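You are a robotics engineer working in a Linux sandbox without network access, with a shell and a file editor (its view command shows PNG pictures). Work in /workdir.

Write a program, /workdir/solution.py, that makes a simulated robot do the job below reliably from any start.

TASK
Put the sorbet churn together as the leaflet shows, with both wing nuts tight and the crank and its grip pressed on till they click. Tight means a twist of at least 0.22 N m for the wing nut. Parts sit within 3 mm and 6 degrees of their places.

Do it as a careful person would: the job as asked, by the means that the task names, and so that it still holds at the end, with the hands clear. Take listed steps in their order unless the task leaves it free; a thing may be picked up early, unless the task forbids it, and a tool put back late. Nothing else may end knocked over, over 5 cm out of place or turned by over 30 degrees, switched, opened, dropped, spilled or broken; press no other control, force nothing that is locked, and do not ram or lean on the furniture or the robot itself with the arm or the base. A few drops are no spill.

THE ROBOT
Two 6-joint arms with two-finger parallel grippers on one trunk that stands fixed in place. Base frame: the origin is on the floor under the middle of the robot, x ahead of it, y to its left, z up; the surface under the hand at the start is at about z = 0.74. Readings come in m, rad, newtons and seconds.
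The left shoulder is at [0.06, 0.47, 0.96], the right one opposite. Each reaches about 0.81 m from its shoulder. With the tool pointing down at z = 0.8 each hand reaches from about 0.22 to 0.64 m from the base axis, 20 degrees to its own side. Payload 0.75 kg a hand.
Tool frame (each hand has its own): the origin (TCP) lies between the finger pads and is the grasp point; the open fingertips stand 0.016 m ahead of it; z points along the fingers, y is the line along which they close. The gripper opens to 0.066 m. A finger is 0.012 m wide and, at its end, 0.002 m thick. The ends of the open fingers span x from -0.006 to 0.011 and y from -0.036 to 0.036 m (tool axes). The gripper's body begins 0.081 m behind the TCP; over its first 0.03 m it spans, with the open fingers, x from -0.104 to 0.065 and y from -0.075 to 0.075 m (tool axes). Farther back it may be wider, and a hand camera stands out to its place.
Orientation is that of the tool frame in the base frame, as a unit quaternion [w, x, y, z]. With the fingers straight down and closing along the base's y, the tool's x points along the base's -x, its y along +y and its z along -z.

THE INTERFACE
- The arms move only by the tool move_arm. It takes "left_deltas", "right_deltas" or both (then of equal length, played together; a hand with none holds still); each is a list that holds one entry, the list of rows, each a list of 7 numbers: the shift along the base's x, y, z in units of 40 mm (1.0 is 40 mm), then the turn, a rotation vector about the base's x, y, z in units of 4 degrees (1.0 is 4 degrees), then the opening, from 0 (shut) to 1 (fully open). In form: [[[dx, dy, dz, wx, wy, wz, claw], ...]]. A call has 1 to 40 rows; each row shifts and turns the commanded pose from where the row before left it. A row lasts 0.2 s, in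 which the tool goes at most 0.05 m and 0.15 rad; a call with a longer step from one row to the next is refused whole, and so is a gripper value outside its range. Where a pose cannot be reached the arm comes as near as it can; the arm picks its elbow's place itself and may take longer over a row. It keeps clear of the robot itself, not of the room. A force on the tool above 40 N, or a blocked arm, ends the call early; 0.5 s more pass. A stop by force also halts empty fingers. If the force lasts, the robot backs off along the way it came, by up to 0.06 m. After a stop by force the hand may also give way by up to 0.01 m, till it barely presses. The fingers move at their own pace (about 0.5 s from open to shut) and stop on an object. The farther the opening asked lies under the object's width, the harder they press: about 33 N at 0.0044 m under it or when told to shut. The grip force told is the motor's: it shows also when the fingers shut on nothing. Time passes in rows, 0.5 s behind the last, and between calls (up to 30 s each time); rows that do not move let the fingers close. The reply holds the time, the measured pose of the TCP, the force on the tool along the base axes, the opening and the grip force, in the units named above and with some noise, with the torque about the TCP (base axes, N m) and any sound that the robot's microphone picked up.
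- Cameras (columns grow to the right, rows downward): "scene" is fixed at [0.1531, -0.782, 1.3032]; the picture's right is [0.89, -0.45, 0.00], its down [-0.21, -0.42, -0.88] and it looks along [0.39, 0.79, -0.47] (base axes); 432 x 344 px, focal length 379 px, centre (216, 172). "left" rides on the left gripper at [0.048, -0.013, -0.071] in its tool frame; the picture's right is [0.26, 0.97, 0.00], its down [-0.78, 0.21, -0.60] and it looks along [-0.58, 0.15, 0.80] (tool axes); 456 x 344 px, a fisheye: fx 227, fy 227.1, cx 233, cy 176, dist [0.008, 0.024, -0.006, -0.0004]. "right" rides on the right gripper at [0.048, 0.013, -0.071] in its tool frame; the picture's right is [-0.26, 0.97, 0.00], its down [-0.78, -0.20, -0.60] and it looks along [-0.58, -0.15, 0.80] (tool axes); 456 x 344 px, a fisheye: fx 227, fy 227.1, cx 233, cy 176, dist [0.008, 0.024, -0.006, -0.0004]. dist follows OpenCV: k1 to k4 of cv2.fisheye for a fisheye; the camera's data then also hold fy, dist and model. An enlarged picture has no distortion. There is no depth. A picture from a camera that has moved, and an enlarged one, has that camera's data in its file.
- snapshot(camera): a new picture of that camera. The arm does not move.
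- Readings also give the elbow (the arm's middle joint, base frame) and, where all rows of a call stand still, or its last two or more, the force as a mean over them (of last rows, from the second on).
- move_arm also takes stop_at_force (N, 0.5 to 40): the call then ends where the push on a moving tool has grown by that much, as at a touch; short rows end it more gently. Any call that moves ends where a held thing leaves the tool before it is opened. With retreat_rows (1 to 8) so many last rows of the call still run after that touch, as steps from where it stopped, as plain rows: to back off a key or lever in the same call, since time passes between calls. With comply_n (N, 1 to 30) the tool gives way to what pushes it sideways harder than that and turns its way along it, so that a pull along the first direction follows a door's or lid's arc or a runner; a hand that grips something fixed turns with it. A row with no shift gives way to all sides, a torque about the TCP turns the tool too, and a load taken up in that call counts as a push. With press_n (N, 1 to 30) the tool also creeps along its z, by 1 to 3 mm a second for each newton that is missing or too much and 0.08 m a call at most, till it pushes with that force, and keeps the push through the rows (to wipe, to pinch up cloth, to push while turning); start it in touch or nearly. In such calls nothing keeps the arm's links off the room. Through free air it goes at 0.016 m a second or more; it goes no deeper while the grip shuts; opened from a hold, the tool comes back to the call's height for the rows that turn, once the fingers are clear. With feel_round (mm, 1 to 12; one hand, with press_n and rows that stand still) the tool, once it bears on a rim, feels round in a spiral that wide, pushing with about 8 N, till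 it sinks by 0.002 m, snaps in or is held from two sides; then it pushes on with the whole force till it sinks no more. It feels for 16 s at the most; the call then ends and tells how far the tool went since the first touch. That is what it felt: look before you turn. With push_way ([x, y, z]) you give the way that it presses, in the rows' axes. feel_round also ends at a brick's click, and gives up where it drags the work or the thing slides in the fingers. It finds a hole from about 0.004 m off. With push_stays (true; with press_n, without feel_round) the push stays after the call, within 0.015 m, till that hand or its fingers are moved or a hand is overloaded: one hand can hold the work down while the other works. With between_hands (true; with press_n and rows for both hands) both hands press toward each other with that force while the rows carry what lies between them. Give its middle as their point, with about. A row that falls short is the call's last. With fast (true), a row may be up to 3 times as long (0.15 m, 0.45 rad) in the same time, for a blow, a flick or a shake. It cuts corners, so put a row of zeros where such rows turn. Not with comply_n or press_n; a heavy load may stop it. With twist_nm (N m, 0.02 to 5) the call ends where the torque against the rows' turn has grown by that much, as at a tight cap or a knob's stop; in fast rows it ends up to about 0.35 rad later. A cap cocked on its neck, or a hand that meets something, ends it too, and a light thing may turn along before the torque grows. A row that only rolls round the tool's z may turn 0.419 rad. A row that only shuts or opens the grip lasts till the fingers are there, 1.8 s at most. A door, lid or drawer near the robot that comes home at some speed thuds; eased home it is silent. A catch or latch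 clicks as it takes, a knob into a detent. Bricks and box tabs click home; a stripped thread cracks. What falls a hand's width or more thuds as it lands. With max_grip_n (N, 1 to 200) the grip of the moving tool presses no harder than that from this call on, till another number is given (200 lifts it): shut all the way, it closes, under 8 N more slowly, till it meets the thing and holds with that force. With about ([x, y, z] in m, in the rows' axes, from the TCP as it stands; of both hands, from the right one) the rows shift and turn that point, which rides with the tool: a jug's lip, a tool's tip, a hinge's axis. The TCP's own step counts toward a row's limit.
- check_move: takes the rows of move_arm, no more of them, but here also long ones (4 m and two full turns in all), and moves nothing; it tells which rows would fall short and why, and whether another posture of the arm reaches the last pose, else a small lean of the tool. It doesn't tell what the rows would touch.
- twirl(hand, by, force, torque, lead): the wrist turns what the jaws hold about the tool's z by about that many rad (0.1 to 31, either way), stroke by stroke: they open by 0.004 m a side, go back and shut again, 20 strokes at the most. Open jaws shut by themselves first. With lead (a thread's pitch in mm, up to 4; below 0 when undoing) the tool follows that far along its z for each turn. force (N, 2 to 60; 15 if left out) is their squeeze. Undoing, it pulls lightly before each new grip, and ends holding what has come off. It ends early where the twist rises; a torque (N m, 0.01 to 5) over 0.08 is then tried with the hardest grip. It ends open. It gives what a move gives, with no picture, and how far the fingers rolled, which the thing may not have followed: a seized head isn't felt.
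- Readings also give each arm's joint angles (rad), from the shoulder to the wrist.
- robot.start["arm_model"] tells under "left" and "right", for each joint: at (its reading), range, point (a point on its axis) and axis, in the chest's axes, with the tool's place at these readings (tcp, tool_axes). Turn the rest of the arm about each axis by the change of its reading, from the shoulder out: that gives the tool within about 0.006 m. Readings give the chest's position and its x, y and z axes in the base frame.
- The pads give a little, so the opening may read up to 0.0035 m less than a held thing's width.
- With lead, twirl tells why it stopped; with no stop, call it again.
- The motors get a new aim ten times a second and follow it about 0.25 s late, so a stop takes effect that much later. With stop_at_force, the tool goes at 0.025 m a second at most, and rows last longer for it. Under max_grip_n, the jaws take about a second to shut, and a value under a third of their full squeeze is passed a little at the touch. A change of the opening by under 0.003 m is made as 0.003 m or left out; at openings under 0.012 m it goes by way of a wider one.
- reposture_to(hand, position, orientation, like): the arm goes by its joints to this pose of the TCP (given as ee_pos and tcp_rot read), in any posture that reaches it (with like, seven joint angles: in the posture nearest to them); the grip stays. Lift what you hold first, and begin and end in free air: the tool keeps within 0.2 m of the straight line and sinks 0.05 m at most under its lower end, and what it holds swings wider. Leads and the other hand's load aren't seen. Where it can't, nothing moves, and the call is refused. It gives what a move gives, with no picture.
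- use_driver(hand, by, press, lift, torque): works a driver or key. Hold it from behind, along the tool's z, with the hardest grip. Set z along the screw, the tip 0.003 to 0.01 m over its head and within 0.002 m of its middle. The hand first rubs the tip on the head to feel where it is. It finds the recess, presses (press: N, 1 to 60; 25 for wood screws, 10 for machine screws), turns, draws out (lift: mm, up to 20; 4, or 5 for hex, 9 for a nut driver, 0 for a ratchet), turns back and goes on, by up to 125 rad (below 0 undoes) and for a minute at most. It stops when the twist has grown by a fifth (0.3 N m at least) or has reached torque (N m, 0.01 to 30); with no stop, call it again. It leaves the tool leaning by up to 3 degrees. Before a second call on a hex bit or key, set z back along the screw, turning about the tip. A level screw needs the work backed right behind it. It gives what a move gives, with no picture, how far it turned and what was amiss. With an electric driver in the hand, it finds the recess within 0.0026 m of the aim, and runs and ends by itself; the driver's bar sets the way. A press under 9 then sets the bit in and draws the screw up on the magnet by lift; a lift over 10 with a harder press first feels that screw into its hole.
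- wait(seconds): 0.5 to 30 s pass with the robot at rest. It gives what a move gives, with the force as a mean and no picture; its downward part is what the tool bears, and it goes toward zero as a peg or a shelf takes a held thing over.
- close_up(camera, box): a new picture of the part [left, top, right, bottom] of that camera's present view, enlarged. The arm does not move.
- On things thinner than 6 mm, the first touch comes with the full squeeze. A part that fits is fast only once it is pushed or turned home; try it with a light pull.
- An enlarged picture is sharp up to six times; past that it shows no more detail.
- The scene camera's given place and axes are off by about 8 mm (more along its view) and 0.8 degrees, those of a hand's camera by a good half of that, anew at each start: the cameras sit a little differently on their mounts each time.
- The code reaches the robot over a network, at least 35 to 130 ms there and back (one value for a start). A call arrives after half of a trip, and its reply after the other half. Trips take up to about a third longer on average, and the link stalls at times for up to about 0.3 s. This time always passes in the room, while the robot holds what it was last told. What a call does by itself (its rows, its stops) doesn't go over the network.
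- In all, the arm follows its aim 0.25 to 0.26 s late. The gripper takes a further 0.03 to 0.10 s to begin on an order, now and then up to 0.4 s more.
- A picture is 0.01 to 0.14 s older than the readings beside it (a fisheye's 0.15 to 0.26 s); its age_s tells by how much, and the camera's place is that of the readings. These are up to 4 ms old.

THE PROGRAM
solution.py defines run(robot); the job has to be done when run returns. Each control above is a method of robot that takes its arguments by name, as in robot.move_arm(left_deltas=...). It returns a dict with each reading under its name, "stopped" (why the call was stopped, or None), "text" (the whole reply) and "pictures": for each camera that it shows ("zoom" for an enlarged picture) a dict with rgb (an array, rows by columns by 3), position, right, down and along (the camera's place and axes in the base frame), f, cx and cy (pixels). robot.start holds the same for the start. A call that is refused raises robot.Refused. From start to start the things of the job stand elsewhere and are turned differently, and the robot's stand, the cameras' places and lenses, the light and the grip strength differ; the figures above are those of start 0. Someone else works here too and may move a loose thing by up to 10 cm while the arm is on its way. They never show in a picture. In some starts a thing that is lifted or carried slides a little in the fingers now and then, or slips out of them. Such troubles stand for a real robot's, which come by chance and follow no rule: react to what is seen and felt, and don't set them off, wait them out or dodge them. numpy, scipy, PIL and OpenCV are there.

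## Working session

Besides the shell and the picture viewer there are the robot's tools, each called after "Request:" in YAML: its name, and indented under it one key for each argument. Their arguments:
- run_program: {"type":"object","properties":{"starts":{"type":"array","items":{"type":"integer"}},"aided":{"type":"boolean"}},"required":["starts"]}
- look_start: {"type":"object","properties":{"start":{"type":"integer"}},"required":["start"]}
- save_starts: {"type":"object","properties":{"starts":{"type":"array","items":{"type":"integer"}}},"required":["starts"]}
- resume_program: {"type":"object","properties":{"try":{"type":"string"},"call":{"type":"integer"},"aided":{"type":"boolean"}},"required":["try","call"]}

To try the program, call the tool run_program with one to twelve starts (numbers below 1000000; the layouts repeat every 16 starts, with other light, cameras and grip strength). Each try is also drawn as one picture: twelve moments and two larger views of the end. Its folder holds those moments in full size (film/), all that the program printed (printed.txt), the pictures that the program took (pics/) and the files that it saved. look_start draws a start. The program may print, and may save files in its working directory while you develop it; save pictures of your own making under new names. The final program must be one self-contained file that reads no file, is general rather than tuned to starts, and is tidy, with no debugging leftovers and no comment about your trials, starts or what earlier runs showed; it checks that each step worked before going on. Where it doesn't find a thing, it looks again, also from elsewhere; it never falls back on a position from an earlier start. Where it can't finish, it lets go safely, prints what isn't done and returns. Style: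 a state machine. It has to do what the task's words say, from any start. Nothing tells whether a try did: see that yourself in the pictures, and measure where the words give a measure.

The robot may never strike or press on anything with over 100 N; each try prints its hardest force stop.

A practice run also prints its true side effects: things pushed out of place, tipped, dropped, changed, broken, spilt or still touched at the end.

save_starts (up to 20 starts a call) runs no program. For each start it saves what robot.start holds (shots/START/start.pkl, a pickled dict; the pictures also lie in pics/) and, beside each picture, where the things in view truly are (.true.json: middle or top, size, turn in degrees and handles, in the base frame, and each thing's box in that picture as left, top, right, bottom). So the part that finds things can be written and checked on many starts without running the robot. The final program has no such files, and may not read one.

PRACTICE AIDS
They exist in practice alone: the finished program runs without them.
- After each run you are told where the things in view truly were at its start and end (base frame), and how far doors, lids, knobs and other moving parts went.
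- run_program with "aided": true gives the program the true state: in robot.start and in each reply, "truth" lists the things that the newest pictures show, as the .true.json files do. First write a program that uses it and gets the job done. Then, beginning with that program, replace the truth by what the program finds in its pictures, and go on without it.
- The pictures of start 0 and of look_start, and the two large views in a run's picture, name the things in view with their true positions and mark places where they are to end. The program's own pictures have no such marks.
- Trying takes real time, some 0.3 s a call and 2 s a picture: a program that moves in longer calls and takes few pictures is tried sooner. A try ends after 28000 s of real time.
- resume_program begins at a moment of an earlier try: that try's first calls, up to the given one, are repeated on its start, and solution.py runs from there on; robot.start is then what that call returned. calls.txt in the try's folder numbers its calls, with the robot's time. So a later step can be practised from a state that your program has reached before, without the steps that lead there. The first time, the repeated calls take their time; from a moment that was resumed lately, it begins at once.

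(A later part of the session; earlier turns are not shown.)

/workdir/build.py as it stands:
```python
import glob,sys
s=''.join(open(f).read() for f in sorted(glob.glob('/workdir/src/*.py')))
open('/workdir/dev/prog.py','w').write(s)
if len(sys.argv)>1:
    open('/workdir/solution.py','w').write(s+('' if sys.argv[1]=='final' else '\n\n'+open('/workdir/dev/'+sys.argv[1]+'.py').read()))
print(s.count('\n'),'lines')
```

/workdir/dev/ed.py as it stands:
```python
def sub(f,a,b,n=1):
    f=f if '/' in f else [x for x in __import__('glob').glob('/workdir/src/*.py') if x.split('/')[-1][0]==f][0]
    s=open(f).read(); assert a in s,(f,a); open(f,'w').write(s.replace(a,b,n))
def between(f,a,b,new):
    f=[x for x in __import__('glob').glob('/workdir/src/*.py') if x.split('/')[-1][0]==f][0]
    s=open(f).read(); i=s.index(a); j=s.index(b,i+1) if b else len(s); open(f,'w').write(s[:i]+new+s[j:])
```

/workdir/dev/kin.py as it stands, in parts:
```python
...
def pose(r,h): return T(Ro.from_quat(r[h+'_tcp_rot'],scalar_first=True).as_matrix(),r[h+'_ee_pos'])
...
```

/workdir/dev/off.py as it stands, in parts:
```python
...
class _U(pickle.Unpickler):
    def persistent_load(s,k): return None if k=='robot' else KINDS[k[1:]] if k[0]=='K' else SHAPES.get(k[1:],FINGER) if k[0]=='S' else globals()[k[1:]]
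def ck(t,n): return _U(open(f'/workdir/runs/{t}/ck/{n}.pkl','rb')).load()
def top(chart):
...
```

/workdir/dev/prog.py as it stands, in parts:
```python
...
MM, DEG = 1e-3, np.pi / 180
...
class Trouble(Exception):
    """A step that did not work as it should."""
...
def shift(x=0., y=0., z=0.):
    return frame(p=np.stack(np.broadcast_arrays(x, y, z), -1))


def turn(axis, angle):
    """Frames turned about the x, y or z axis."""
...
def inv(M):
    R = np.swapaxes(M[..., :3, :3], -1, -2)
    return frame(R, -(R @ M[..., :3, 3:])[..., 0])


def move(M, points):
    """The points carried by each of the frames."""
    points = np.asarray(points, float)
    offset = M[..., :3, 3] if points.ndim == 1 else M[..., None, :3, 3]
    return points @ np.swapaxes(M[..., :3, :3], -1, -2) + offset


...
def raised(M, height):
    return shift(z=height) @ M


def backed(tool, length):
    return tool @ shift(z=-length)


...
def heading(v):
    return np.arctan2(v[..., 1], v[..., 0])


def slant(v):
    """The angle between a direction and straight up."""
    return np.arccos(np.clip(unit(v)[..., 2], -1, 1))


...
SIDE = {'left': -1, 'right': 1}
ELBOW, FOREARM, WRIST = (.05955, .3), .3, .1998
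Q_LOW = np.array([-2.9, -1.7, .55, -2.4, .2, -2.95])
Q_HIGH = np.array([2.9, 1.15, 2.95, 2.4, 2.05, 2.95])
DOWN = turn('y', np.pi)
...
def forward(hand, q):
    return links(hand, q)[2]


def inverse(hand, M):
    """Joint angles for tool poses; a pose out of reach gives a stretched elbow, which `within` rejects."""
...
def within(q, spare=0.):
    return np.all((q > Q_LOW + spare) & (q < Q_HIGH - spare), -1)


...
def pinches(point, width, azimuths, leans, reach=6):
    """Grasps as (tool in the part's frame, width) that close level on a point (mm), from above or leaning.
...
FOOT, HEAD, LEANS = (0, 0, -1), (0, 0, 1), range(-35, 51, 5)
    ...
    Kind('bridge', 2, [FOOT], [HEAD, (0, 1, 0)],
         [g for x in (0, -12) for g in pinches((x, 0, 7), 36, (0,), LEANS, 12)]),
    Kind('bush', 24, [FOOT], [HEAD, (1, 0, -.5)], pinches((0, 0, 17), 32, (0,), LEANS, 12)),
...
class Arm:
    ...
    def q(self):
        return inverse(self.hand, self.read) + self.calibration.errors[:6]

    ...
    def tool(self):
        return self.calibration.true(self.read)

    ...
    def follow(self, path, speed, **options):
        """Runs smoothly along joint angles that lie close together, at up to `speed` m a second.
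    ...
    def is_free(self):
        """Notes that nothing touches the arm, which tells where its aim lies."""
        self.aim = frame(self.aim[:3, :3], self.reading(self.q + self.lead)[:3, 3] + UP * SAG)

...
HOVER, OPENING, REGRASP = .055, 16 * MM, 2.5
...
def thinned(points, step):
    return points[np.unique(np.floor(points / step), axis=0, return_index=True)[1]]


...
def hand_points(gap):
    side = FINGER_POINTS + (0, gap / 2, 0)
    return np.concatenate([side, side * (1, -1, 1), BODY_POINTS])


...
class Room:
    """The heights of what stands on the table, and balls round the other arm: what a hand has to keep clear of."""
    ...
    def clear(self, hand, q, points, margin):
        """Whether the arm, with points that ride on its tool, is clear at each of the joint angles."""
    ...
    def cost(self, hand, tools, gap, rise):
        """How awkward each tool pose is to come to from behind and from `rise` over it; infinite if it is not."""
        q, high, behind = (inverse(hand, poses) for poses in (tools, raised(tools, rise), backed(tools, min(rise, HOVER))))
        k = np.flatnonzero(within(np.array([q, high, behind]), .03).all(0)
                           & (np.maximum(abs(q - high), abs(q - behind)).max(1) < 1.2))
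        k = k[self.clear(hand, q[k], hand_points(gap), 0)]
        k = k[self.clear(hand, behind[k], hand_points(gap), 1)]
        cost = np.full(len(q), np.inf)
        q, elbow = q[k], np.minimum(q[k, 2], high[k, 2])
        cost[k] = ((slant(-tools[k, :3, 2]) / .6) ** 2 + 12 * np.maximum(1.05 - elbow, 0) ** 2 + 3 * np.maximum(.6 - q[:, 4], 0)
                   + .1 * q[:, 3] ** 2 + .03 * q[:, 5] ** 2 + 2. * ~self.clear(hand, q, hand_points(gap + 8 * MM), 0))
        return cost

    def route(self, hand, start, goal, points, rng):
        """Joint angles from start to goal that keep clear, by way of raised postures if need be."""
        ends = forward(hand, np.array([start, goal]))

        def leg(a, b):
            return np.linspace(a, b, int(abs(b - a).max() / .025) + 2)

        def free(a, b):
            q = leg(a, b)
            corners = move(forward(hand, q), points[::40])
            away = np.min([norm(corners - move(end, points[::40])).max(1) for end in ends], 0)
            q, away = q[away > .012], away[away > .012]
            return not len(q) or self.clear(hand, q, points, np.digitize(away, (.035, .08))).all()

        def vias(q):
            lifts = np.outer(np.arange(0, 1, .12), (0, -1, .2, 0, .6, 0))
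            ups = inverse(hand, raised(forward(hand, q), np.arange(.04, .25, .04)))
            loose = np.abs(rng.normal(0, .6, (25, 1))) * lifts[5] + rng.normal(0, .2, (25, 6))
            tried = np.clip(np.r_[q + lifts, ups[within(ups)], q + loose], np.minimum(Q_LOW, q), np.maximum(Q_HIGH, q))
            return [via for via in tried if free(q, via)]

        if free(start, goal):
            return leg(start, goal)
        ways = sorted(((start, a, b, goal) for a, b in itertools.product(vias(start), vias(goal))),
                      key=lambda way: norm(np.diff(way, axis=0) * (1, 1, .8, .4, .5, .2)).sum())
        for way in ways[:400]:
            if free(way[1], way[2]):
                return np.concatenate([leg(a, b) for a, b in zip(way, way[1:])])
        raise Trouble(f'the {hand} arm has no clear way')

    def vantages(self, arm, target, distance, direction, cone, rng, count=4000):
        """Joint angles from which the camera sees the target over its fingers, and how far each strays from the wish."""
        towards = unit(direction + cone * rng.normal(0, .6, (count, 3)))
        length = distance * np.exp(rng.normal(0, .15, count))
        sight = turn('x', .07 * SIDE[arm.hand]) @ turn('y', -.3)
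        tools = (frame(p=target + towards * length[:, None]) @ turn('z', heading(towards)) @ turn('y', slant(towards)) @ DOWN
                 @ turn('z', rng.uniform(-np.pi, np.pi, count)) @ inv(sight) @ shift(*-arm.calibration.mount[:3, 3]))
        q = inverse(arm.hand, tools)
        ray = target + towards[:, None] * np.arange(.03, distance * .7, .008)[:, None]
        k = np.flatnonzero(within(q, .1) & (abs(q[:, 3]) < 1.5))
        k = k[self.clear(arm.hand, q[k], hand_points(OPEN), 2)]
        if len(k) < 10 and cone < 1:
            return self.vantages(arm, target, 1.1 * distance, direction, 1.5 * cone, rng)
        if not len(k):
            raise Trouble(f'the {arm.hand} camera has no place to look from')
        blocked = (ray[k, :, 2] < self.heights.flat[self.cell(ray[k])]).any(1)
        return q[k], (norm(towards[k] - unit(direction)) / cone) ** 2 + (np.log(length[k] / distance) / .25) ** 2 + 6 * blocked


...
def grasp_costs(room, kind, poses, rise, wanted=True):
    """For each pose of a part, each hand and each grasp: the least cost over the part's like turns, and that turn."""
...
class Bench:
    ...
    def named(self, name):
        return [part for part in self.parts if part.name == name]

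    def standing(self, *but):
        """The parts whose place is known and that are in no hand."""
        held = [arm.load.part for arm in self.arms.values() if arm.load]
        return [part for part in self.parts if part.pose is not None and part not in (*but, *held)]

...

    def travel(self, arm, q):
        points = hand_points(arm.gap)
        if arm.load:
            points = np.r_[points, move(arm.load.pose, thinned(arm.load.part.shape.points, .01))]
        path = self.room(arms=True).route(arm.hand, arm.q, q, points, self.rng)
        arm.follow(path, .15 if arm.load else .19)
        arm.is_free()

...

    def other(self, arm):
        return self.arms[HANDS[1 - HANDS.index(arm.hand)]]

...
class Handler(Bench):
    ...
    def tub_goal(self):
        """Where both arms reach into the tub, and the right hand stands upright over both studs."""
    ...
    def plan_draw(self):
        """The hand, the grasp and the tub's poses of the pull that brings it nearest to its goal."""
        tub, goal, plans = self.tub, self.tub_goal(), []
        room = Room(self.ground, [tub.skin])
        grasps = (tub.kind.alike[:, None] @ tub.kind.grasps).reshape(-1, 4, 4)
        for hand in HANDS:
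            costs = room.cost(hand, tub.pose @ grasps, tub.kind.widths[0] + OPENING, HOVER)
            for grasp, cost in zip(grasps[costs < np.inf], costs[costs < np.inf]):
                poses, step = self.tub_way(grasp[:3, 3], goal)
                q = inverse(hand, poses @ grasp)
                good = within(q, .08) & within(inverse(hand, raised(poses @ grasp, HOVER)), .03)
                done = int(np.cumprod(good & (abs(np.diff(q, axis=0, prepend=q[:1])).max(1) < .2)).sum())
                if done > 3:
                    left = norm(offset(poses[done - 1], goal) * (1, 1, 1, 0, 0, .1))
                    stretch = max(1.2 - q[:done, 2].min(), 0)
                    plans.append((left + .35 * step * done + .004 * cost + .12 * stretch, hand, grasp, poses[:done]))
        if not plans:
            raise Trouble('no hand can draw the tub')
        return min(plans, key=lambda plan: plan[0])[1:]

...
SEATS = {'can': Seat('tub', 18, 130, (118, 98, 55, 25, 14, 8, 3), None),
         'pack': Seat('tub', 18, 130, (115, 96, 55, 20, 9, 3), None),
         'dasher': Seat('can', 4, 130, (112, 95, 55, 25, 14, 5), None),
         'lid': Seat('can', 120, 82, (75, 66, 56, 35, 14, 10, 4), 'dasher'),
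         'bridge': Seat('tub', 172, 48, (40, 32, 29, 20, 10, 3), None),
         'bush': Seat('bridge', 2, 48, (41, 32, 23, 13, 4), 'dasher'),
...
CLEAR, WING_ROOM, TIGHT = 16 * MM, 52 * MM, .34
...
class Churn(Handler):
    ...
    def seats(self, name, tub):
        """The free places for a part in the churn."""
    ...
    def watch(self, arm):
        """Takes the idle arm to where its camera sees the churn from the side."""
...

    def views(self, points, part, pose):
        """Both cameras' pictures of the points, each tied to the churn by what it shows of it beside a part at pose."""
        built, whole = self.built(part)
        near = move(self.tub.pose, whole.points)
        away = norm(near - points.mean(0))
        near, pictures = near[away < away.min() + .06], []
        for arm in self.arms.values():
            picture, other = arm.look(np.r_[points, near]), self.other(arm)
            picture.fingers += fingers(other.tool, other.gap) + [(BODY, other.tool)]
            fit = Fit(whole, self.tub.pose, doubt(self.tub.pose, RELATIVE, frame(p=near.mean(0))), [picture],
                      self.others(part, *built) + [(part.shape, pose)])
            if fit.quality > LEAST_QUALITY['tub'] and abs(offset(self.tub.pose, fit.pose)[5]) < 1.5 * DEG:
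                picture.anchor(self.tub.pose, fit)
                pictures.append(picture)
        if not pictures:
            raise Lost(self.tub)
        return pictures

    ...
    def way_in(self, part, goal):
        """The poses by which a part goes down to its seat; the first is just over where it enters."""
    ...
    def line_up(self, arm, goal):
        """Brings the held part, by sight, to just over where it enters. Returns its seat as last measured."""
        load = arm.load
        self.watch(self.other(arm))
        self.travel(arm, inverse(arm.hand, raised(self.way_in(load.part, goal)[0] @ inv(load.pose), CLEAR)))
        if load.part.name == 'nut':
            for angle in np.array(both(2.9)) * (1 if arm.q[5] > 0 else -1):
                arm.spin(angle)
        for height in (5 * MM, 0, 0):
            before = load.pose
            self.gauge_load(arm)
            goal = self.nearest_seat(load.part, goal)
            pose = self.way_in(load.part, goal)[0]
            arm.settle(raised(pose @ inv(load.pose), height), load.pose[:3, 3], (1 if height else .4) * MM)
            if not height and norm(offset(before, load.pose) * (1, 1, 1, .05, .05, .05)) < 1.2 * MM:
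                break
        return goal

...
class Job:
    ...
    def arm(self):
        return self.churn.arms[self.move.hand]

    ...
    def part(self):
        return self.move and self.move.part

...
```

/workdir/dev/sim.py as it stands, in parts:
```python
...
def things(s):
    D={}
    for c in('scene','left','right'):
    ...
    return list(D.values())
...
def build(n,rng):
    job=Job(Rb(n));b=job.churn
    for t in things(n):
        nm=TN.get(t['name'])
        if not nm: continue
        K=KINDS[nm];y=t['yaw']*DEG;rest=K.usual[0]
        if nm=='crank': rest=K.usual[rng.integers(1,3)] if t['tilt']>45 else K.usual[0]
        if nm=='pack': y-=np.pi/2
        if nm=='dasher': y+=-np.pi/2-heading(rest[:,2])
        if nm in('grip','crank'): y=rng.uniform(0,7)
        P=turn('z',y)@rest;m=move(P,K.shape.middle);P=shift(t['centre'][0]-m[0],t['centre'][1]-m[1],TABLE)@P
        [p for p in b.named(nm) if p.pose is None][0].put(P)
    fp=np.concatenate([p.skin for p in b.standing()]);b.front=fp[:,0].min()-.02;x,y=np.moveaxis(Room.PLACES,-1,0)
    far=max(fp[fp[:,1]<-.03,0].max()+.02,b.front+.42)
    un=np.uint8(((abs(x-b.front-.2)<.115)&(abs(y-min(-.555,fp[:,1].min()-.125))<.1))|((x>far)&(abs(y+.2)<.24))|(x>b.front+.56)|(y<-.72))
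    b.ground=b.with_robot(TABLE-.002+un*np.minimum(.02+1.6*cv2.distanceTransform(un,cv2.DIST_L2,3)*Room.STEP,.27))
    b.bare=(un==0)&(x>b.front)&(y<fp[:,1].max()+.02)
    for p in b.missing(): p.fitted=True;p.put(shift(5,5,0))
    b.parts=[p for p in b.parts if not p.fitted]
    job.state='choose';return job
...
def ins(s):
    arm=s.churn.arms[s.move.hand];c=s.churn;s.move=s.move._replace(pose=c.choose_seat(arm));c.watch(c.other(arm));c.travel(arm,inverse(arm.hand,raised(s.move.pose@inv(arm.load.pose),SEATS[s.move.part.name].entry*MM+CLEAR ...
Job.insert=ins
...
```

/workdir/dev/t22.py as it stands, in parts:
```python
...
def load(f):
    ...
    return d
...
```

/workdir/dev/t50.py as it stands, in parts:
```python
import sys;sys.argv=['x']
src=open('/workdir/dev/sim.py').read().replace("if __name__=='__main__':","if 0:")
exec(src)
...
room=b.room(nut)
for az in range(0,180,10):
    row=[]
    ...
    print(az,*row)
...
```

```bash
cd /workdir && cat > /tmp/p.py <<'E'
exec(open('/workdir/dev/ed.py').read())
sub('a',"Q_LOW = np.array([-2.9, -1.7, .55, -2.4, .2, -2.95])","Q_LOW = np.array([-2.9, -1.7, .55, -2.4, .08, -2.95])")
sub('a',"Q_HIGH = np.array([2.9, 1.15, 2.95,","Q_HIGH = np.array([2.9, 1.21, 2.95,")
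sub('e',"""        q, elbow = q[k], np.minimum(q[k, 2], high[k, 2])
        cost[k] = ((slant(-tools[k, :3, 2]) / .6) ** 2 + 12 * np.maximum(1.05 - elbow, 0) ** 2 + 3 * np.maximum(.6 - q[:, 4], 0)
""","""        q, least = q[k], np.min([q[k], high[k], behind[k]], 0)
        cost[k] = ((slant(-tools[k, :3, 2]) / .6) ** 2 + 12 * np.maximum(1.05 - least[:, 2], 0) ** 2
                   + 8 * np.maximum(.6 - least[:, 4], 0) ** 2 + 20 * np.maximum(q[:, 1] - 1.1, 0)
""")
sub('e',"k = np.flatnonzero(within(q, .1) & (abs(q[:, 3]) < 1.5))","k = np.flatnonzero(within(q, .1) & (abs(q[:, 3]) < 1.5) & (q[:, 4] > .3))")
sub('g',"good = within(q, .08) & within(","good = within(q, .08) & (q[:, 4] > .3) & within(")
E
python3 /tmp/p.py; python3 build.py e2; python3 dev/t50.py | sed -n 15,35p
cat > dev/t51.py <<'E'
import sys;sys.argv=['x']
src=open('/workdir/dev/sim.py').read().replace("if __name__=='__main__':","if 0:")
exec(src)
np.set_printoptions(precision=2)
job=build(1,np.random.default_rng(1));LOG=[]
_r=Room.route
def route(s,hand,start,goal,points,rng):
    try: return _r(s,hand,start,goal,points,rng)
    except Trouble:
        print(hand,start,goal,forward(hand,start)[:3,3],forward(hand,goal)[:3,3],[s.clear(hand,np.array([start,goal]),points,m) for m in range(3)],[(a.hand,a.q,a.tool[:3,3]) for a in s.arms]);
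        s.arms=();print([s.clear(hand,np.array([start,goal]),points,m) for m in range(3)]);raise
Room.route=route
while job.state!='finish': job.state=getattr(job,job.state)()
E
python3 dev/t51.py 2>&1 | head
```

```text
2163 lines
[ 0.8 -0.3  0.7] -172.0
0   inf    inf*   inf*   inf    inf    inf    inf    inf    inf    inf 
10   inf    inf*   inf*   inf    inf    inf    inf    inf    inf    inf 
20   inf    inf    inf    inf    inf    inf    inf    inf    inf    inf 
30   inf    inf    inf    inf    inf    inf    inf    inf    inf    inf 
40   inf    inf    inf    inf    inf    inf    inf    inf    inf    inf 
50   inf    inf    inf    inf    inf    inf    inf    inf    inf    inf 
60   inf    inf    inf    inf    inf    inf    inf    inf    inf    inf 
70   inf    inf    inf    inf    inf    inf    inf    inf    inf    inf 
80   inf    inf    inf    inf    inf    inf    inf    inf    inf    inf 
90   inf    inf    inf    inf    inf    inf    inf    inf    inf    inf 
100   inf    inf    inf    inf    inf    inf    inf    inf    inf    inf 
110   inf    inf    inf    inf    inf    inf    inf    inf    inf    inf 
120   inf    inf    inf    inf    inf    inf    inf    inf    inf    inf 
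130   inf    inf    inf    inf    inf    inf    inf    inf    inf    inf 
140   inf    inf    inf    inf    inf    inf    inf    inf    inf    inf 
150   inf    inf    inf    inf    inf    inf    inf    inf    inf    inf 
160   inf    inf    inf    inf    inf    inf    inf    inf    inf    inf 
170   inf    inf    inf    inf    inf    inf    inf    inf    inf    inf 
-70 [ 0.24  1.19  1.08 -2.88  0.36 -0.21] [ 0.24  1.05  1.16 -2.84  0.31 -0.26] [ 0.25  1.01  1.43 -2.94  0.53 -0.14]
-60 [ 0.23  1.16  1.01 -2.34  0.11 -0.75] [ 0.23  1.03  1.08 -1.71  0.08 -1.39] [ 0.24  0.95  1.37 -2.76  0.24 -0.32]
right [ 1.05  0.81  0.79 -0.15  1.04  0.3 ] [ 0.53  0.51  0.95  0.35  1.29 -0.76] [0.41 0.08 0.94] [ 0.52 -0.12  1.05] [array([False,  True]), array([False,  True]), array([False, False])] [('right', array([ 1.05,  0.81,  0.79, -0.15,  1.04,  0.3 ]), array([0.41, 0.08, 0.94])), ('left', array([ 0.43,  0.18,  1.32,  0.75,  1.4 , -0.52]), array([0.42, 0.16, 1.12]))]
[array([ True,  True]), array([ True,  True]), array([ True, False])]
Traceback (most recent call last):
  File "/workdir/dev/t51.py", line 13, in <module>
    while job.state!='finish': job.state=getattr(job,job.state)()
                                         ~~~~~~~~~~~~~~~~~~~~~~^^
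  File "<string>", line 50, in ins
  File "<string>", line 1210, in travel
  File "/workdir/dev/t51.py", line 8, in route
    try: return _r(s,hand,start,goal,points,rng)
```

```bash
cd /workdir && cat > /tmp/p.py <<'E'
exec(open('/workdir/dev/ed.py').read())
between('f',"    def travel(self, arm, q):","    def other(self, arm):",'''    def travel(self, arm, q, may_ask=True):
        """Goes to joint angles by a clear way; if there is none, the other arm is asked to make room."""
        points = hand_points(arm.gap)
        if arm.load:
            points = np.r_[points, move(arm.load.pose, thinned(arm.load.part.shape.points, .01))]
        path = self.room(arms=True).route(arm.hand, arm.q, q, points, self.rng)
        if path is None and may_ask:
            self.park(self.other(arm))
            return self.travel(arm, q, False)
        if path is None:
            raise Trouble(f'the {arm.hand} arm has no clear way')
        arm.follow(path, .15 if arm.load else .19)
        arm.is_free()

    def park(self, arm):
        """Takes an arm up and out of the other's way."""
        q = inverse(arm.hand, shift(.2, -.68 * SIDE[arm.hand], 1.14) @ turn('z', -SIDE[arm.hand]) @ DOWN)
        if abs(arm.q - q)[:3].max() > .1:
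            self.travel(arm, q, False)

''')
sub('e',"""        raise Trouble(f'the {hand} arm has no clear way')
""","""        return None
""")
sub('e','by way of raised postures if need be."""','by way of raised postures if need be; or None."""')
sub('h','''    def views(self, points, part, pose):''','''    def hover(self, arm, tool):
        """Brings one hand to a pose over the churn, and the other to where it watches."""
        other = self.other(arm)
        if SIDE[arm.hand] * (arm.tool - tool)[1, 3] > .08:
            self.park(other)
        else:
            self.watch(other)
        self.travel(arm, inverse(arm.hand, tool))
        self.watch(other)

    def views(self, points, part, pose):''')
sub('h',"""        self.watch(self.other(arm))
        self.travel(arm, inverse(arm.hand, raised(self.way_in(load.part, goal)[0] @ inv(load.pose), CLEAR)))
""","""        self.hover(arm, raised(self.way_in(load.part, goal)[0] @ inv(load.pose), CLEAR))
""")
sub('h',"""            self.watch(self.other(arm))
            self.travel(arm, inverse(arm.hand, tool @ shift(z=.012) @ lean @ shift(z=-.012)))
""","""            self.hover(arm, tool @ shift(z=.012) @ lean @ shift(z=-.012))
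""")
sub('h',"""            self.watch(self.other(arm))
            self.travel(arm, inverse(arm.hand, raised(tool, HOVER)))
""","""            self.hover(arm, raised(tool, HOVER))
""")
sub('/workdir/dev/sim.py',"c.watch(c.other(arm));c.travel(arm,inverse(arm.hand,raised(s.move.pose@inv(arm.load.pose),SEATS[s.move.part.name].entry*MM+CLEAR)))","c.hover(arm,raised(s.move.pose@inv(arm.load.pose),SEATS[s.move.part.name].entry*MM+CLEAR))")
sub('/workdir/dev/t50.py',"range(0,180,10)","range(150,220,10)")
E
python3 /tmp/p.py; python3 build.py e2; python3 dev/t50.py | sed -n 15,22p; (python3 dev/sim.py 1 & python3 dev/sim.py 5; wait)
```

```text
2176 lines
[ 0.8 -0.3  0.7] -172.0
150   inf    inf    inf    inf    inf    inf    inf    inf    inf    inf 
160   inf    inf    inf    inf    inf    inf    inf    inf    inf    inf 
170   inf    inf    inf    inf    inf    inf    inf    inf    inf    inf 
180   inf    inf    inf    inf    inf    inf    inf    inf*   inf*   inf 
190   inf    inf    inf    inf    inf    inf    inf    inf*   inf*   inf 
200   inf    inf    inf    inf    inf    inf    inf    inf    inf    inf 
210   inf    inf    inf    inf    inf    inf    inf    inf    inf    inf 
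1 16s caR0_0 liR35_35 paR0_0 paR20_20 paL0_0 drawl34e0.72 drawr40e1.46 caR0>0 paR10>10 paR10>10 paR30>30 paR30_30 paR30>30 daL1>90 liR35>35 !!choose Trouble('no hand can move the bridge')
5 22s caR10_10 paR10_10 paL0_0 drawl40e0.79 caR10>10 paR10>10 paR10>10 paR30>30 paL10_10 paR30>30 daL1>90 liR35>35 brL35>35 buR10>10 nuR0>0 nuR50_50 nuR0>0 crR10>10 grR42>45
```

```bash
cd /workdir && cat > dev/t51.py <<'E'
import sys;sys.argv=['x']
src=open('/workdir/dev/sim.py').read().replace("if __name__=='__main__':","if 0:")
exec(src)
np.set_printoptions(precision=2)
for t in things(1): print(t['name'],t['centre'],t['yaw'])
job=build(1,np.random.default_rng(1));LOG=[];b=job.churn
try:
  while job.state!='finish': job.state=getattr(job,job.state)()
except Trouble as e: print(e)
p=b.named('bridge')[0];print(b.tub.pose[:3,3],heading(b.tub.pose[:,0])/DEG,b.front)
room=b.room(p)
print(grasp_costs(room,p.kind,p.pose[None],HOVER)[0].round(1))
print(grasp_costs(room,p.kind,b.seats('bridge',b.tub.pose),.064)[0].round(1))
for g in p.kind.grasps[6:18:2]:
  for M in p.kind.alike:
    t=p.pose@M@g;print(inverse('left',t),inverse('left',backed(t,HOVER)))
E
python3 dev/t51.py 2>&1
```

```text
churn tub [0.615, 0.096, 0.839] -97.0
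churn can [0.433, -0.121, 0.804] -4.0
cold pack [0.682, -0.253, 0.814] 9.0
cold pack [0.44, -0.005, 0.814] -134.0
cold pack [0.43, -0.22, 0.814] -15.0
cold pack [0.42, 0.134, 0.814] -41.0
dasher [0.595, 0.427, 0.747] -73.0
can lid [0.599, -0.127, 0.755] -145.0
churn bridge [0.511, 0.298, 0.749] -177.0
brass bush [0.459, -0.293, 0.751] -2.0
wing nut [0.693, -0.382, 0.751] -94.0
wing nut [0.389, -0.337, 0.751] -79.0
crank [0.544, -0.301, 0.758] -90.0
crank grip [0.607, -0.38, 0.753] -95.0
no hand can move the bridge
[ 0.45 -0.12  0.74] -48.02162372622539 0.35900057214276754
[[[inf inf inf inf inf inf inf inf inf inf inf inf inf inf inf inf inf inf inf inf inf inf inf inf inf inf inf inf inf inf inf inf inf inf inf inf]
  [2.  1.7 1.2 0.6 0.2 0.1 0.  0.  0.  0.1 0.2 0.6 1.1 1.7 2.1 2.4 2.6 2.9 2.  1.7 1.2 0.4 0.2 0.1 0.  0.  0.  0.1 0.3 0.7 1.2 1.7 2.1 2.3 2.6 2.9]]]
[[[1.9 1.6 1.4 1.2 1.1 1.  0.9 0.9 0.9 1.  1.1 1.2 1.4 1.6 2.  2.4 inf inf 1.8 1.5 1.3 1.1 1.  0.9 0.9 0.9 1.  1.1 1.2 1.4 1.6 1.9 2.3 inf inf inf]
  [inf inf inf inf inf inf inf inf inf inf inf inf inf inf inf inf inf inf inf inf inf inf inf inf inf inf inf inf inf inf inf inf inf inf inf inf]]]
[ 0.38  0.69  1.58 -0.05  0.79 -2.67] [ 0.38  0.57  1.59 -0.05  0.9  -2.68]
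[0.35 0.78 1.4  0.04 1.04 0.38] [0.35 0.7  1.36 0.04 1.17 0.38]
[ 0.35  0.78  1.4   0.04  1.04 -2.76] [ 0.35  0.7   1.36  0.04  1.17 -2.76]
[ 0.38  0.69  1.58 -0.05  0.79  0.47] [ 0.38  0.57  1.59 -0.05  0.9   0.46]
[ 0.32  0.9   1.18  0.1   1.3  -2.8 ] [ 0.31  0.86  1.07  0.09  1.45 -2.8 ]
[ 0.42  0.63  1.74 -0.23  0.54  0.65] [ 0.43  0.48  1.79 -0.2   0.65  0.63]
[ 0.3   1.05  0.92  0.15  1.58 -2.82] [ 0.29  1.09  0.68  0.14  1.79 -2.8 ]
[ 0.45  0.59  1.88 -0.65  0.34  1.09] [ 0.48  0.43  1.97 -0.55  0.42  1.01]
[ 0.28  1.27  0.54  0.2   1.91 -2.8 ] [ 0.27  1.37  0.2   0.22  2.16 -2.76]
[ 0.5   0.59  1.99 -1.52  0.3   1.98] [ 0.54  0.41  2.11 -1.31  0.34  1.81]
[ 0.27  1.48  0.2   0.28  2.21 -2.74] [ 0.25  1.41  0.2   0.28  2.28 -2.74]
[ 0.54  0.62  2.08 -2.1   0.47  2.6 ] [ 0.61  0.45  2.22 -1.97  0.49  2.52]
```

```bash
cd /workdir && cat > dev/t52.py <<'E'
exec(open('/workdir/dev/off.py').read())
import glob
np.set_printoptions(precision=3)
for r in sorted(glob.glob('/workdir/runs/*')):
    cs=sorted(int(f.split('/')[-1][:-4]) for f in glob.glob(r+'/ck/*.pkl'))
    if len(cs)>1 and (r[-1]!='2' or '039' in r):
        try:
            j=ck(r.split('/')[-1],cs[1]);b=getattr(j,'churn',j)
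            print(r,b.front,min(p.skin[:,0].min() for p in b.standing()),b.tub.pose[:2,3],b.tub_goal()[:2,3])
        except Exception as e: print(r,e)
E
python3 dev/t52.py
```

```text
/workdir/runs/010_start0 'Bench' object has no attribute 'tub_goal'
/workdir/runs/011_start0 0.332 0.3677364671454148 [0.607 0.057] [ 0.427 -0.097]
/workdir/runs/012_start0 0.332 0.3682905796759177 [0.607 0.056] [ 0.427 -0.097]
/workdir/runs/013_start0 0.332 0.36811795309741624 [0.607 0.057] [ 0.427 -0.097]
/workdir/runs/039_start1 0.324 0.3700589290823343 [0.607 0.095] [ 0.419 -0.095]
/workdir/runs/039_start2 0.232 0.2473199920778477 [0.517 0.065] [ 0.38  -0.086]
/workdir/runs/039_start4 0.224 0.247403159842182 [0.488 0.062] [ 0.38  -0.086]
/workdir/runs/039_start6 0.23 0.254261446388079 [0.495 0.037] [ 0.38  -0.086]
```

```bash
cd /workdir && cat > /tmp/p.py <<'E'
exec(open('/workdir/dev/ed.py').read())
sub('b',"pinches((x, 0, 7), 36, (0,), LEANS, 12)]","pinches((x, 0, 7), 36, (0,), LEANS[:-2], 12)]")
sub('/workdir/dev/sim.py',"b.front=fp[:,0].min()-.02;","b.front=min(fp[:,0].min()-.02,.335);")
E
python3 /tmp/p.py; python3 build.py e2; (python3 dev/sim.py 1 0 & python3 dev/sim.py 5 13; wait); free -m; tail -5 /tmp/mem.log; ps aux | grep -c mem.log; cat /sys/fs/cgroup/memory.max; df -h /workdir | tail -1; du -sh runs
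```

```text
2176 lines
5 21s caR10_10 paR10_10 paL0_0 drawl40e0.84 caR10>10 paR0>0 paR0>0 paR20>20 paL10_10 paR30>30 daL1>90 liR35>35 brL35>35 buR10>10 nuR0>0 nuR50_50 nuR0>0 crR5>5 grR42>45
1 29s caR0_0 liR25_25 paR0_0 paR20_20 paL0_0 drawl40e0.89 caR0>0 paR0>0 paR0>0 paR30>30 paR30_30 paR20>20 daL1>90 liR25>25 brL35>35 buR10>10 nuR0>0 nuR20_20 nuR0>0 crR5>5 grR3_3 grR47>40
13 29s caR0_0 paR0_0 paR20_20 paL0_0 drawl35e0.76 drawr40e1.63 caR0>0 paR0>0 paR0>0 paR20>20 paL0_0 paR20>20 daL1>90 liR30>30 brL30>30 buR15>15 nuR0>0 nuR0>0 crR15>15 grR52>35
0 24s caR0_0 liR15_15 paR0_0 paR20_20 drawl40e0.86 caR0>0 paR0>0 paR0>0 paL30>30 paR40>40 daL1>90 liR5>5 brL35>35 buR10>10 nuR0>0 nuR20_20 nuR0>0 crR0_0 crR40_50 crR5>5 grR27>60
               total        used        free      shared  buff/cache   available
Mem:            3984         338        3188          13         691        3646
Swap:              0           0           0
20:22:55 435 1.99 1
20:23:55 330 0.88 1
20:24:55 517 0.78 1
20:25:56 325 0.53 1
20:26:56 525 1.31 1
1
/dev/vda        252G  5.4G   76G   7% /
4.0G	runs
cat: /sys/fs/cgroup/memory.max: No such file or directory
```

```bash
sort -k2 -n /tmp/mem.log | tail -5; cd /workdir
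```

```text
19:55:54 981 0.58 1
19:54:54 983 0.56 1
19:57:54 985 0.47 1
19:59:54 992 0.29 1
19:58:54 998 0.24 1
```

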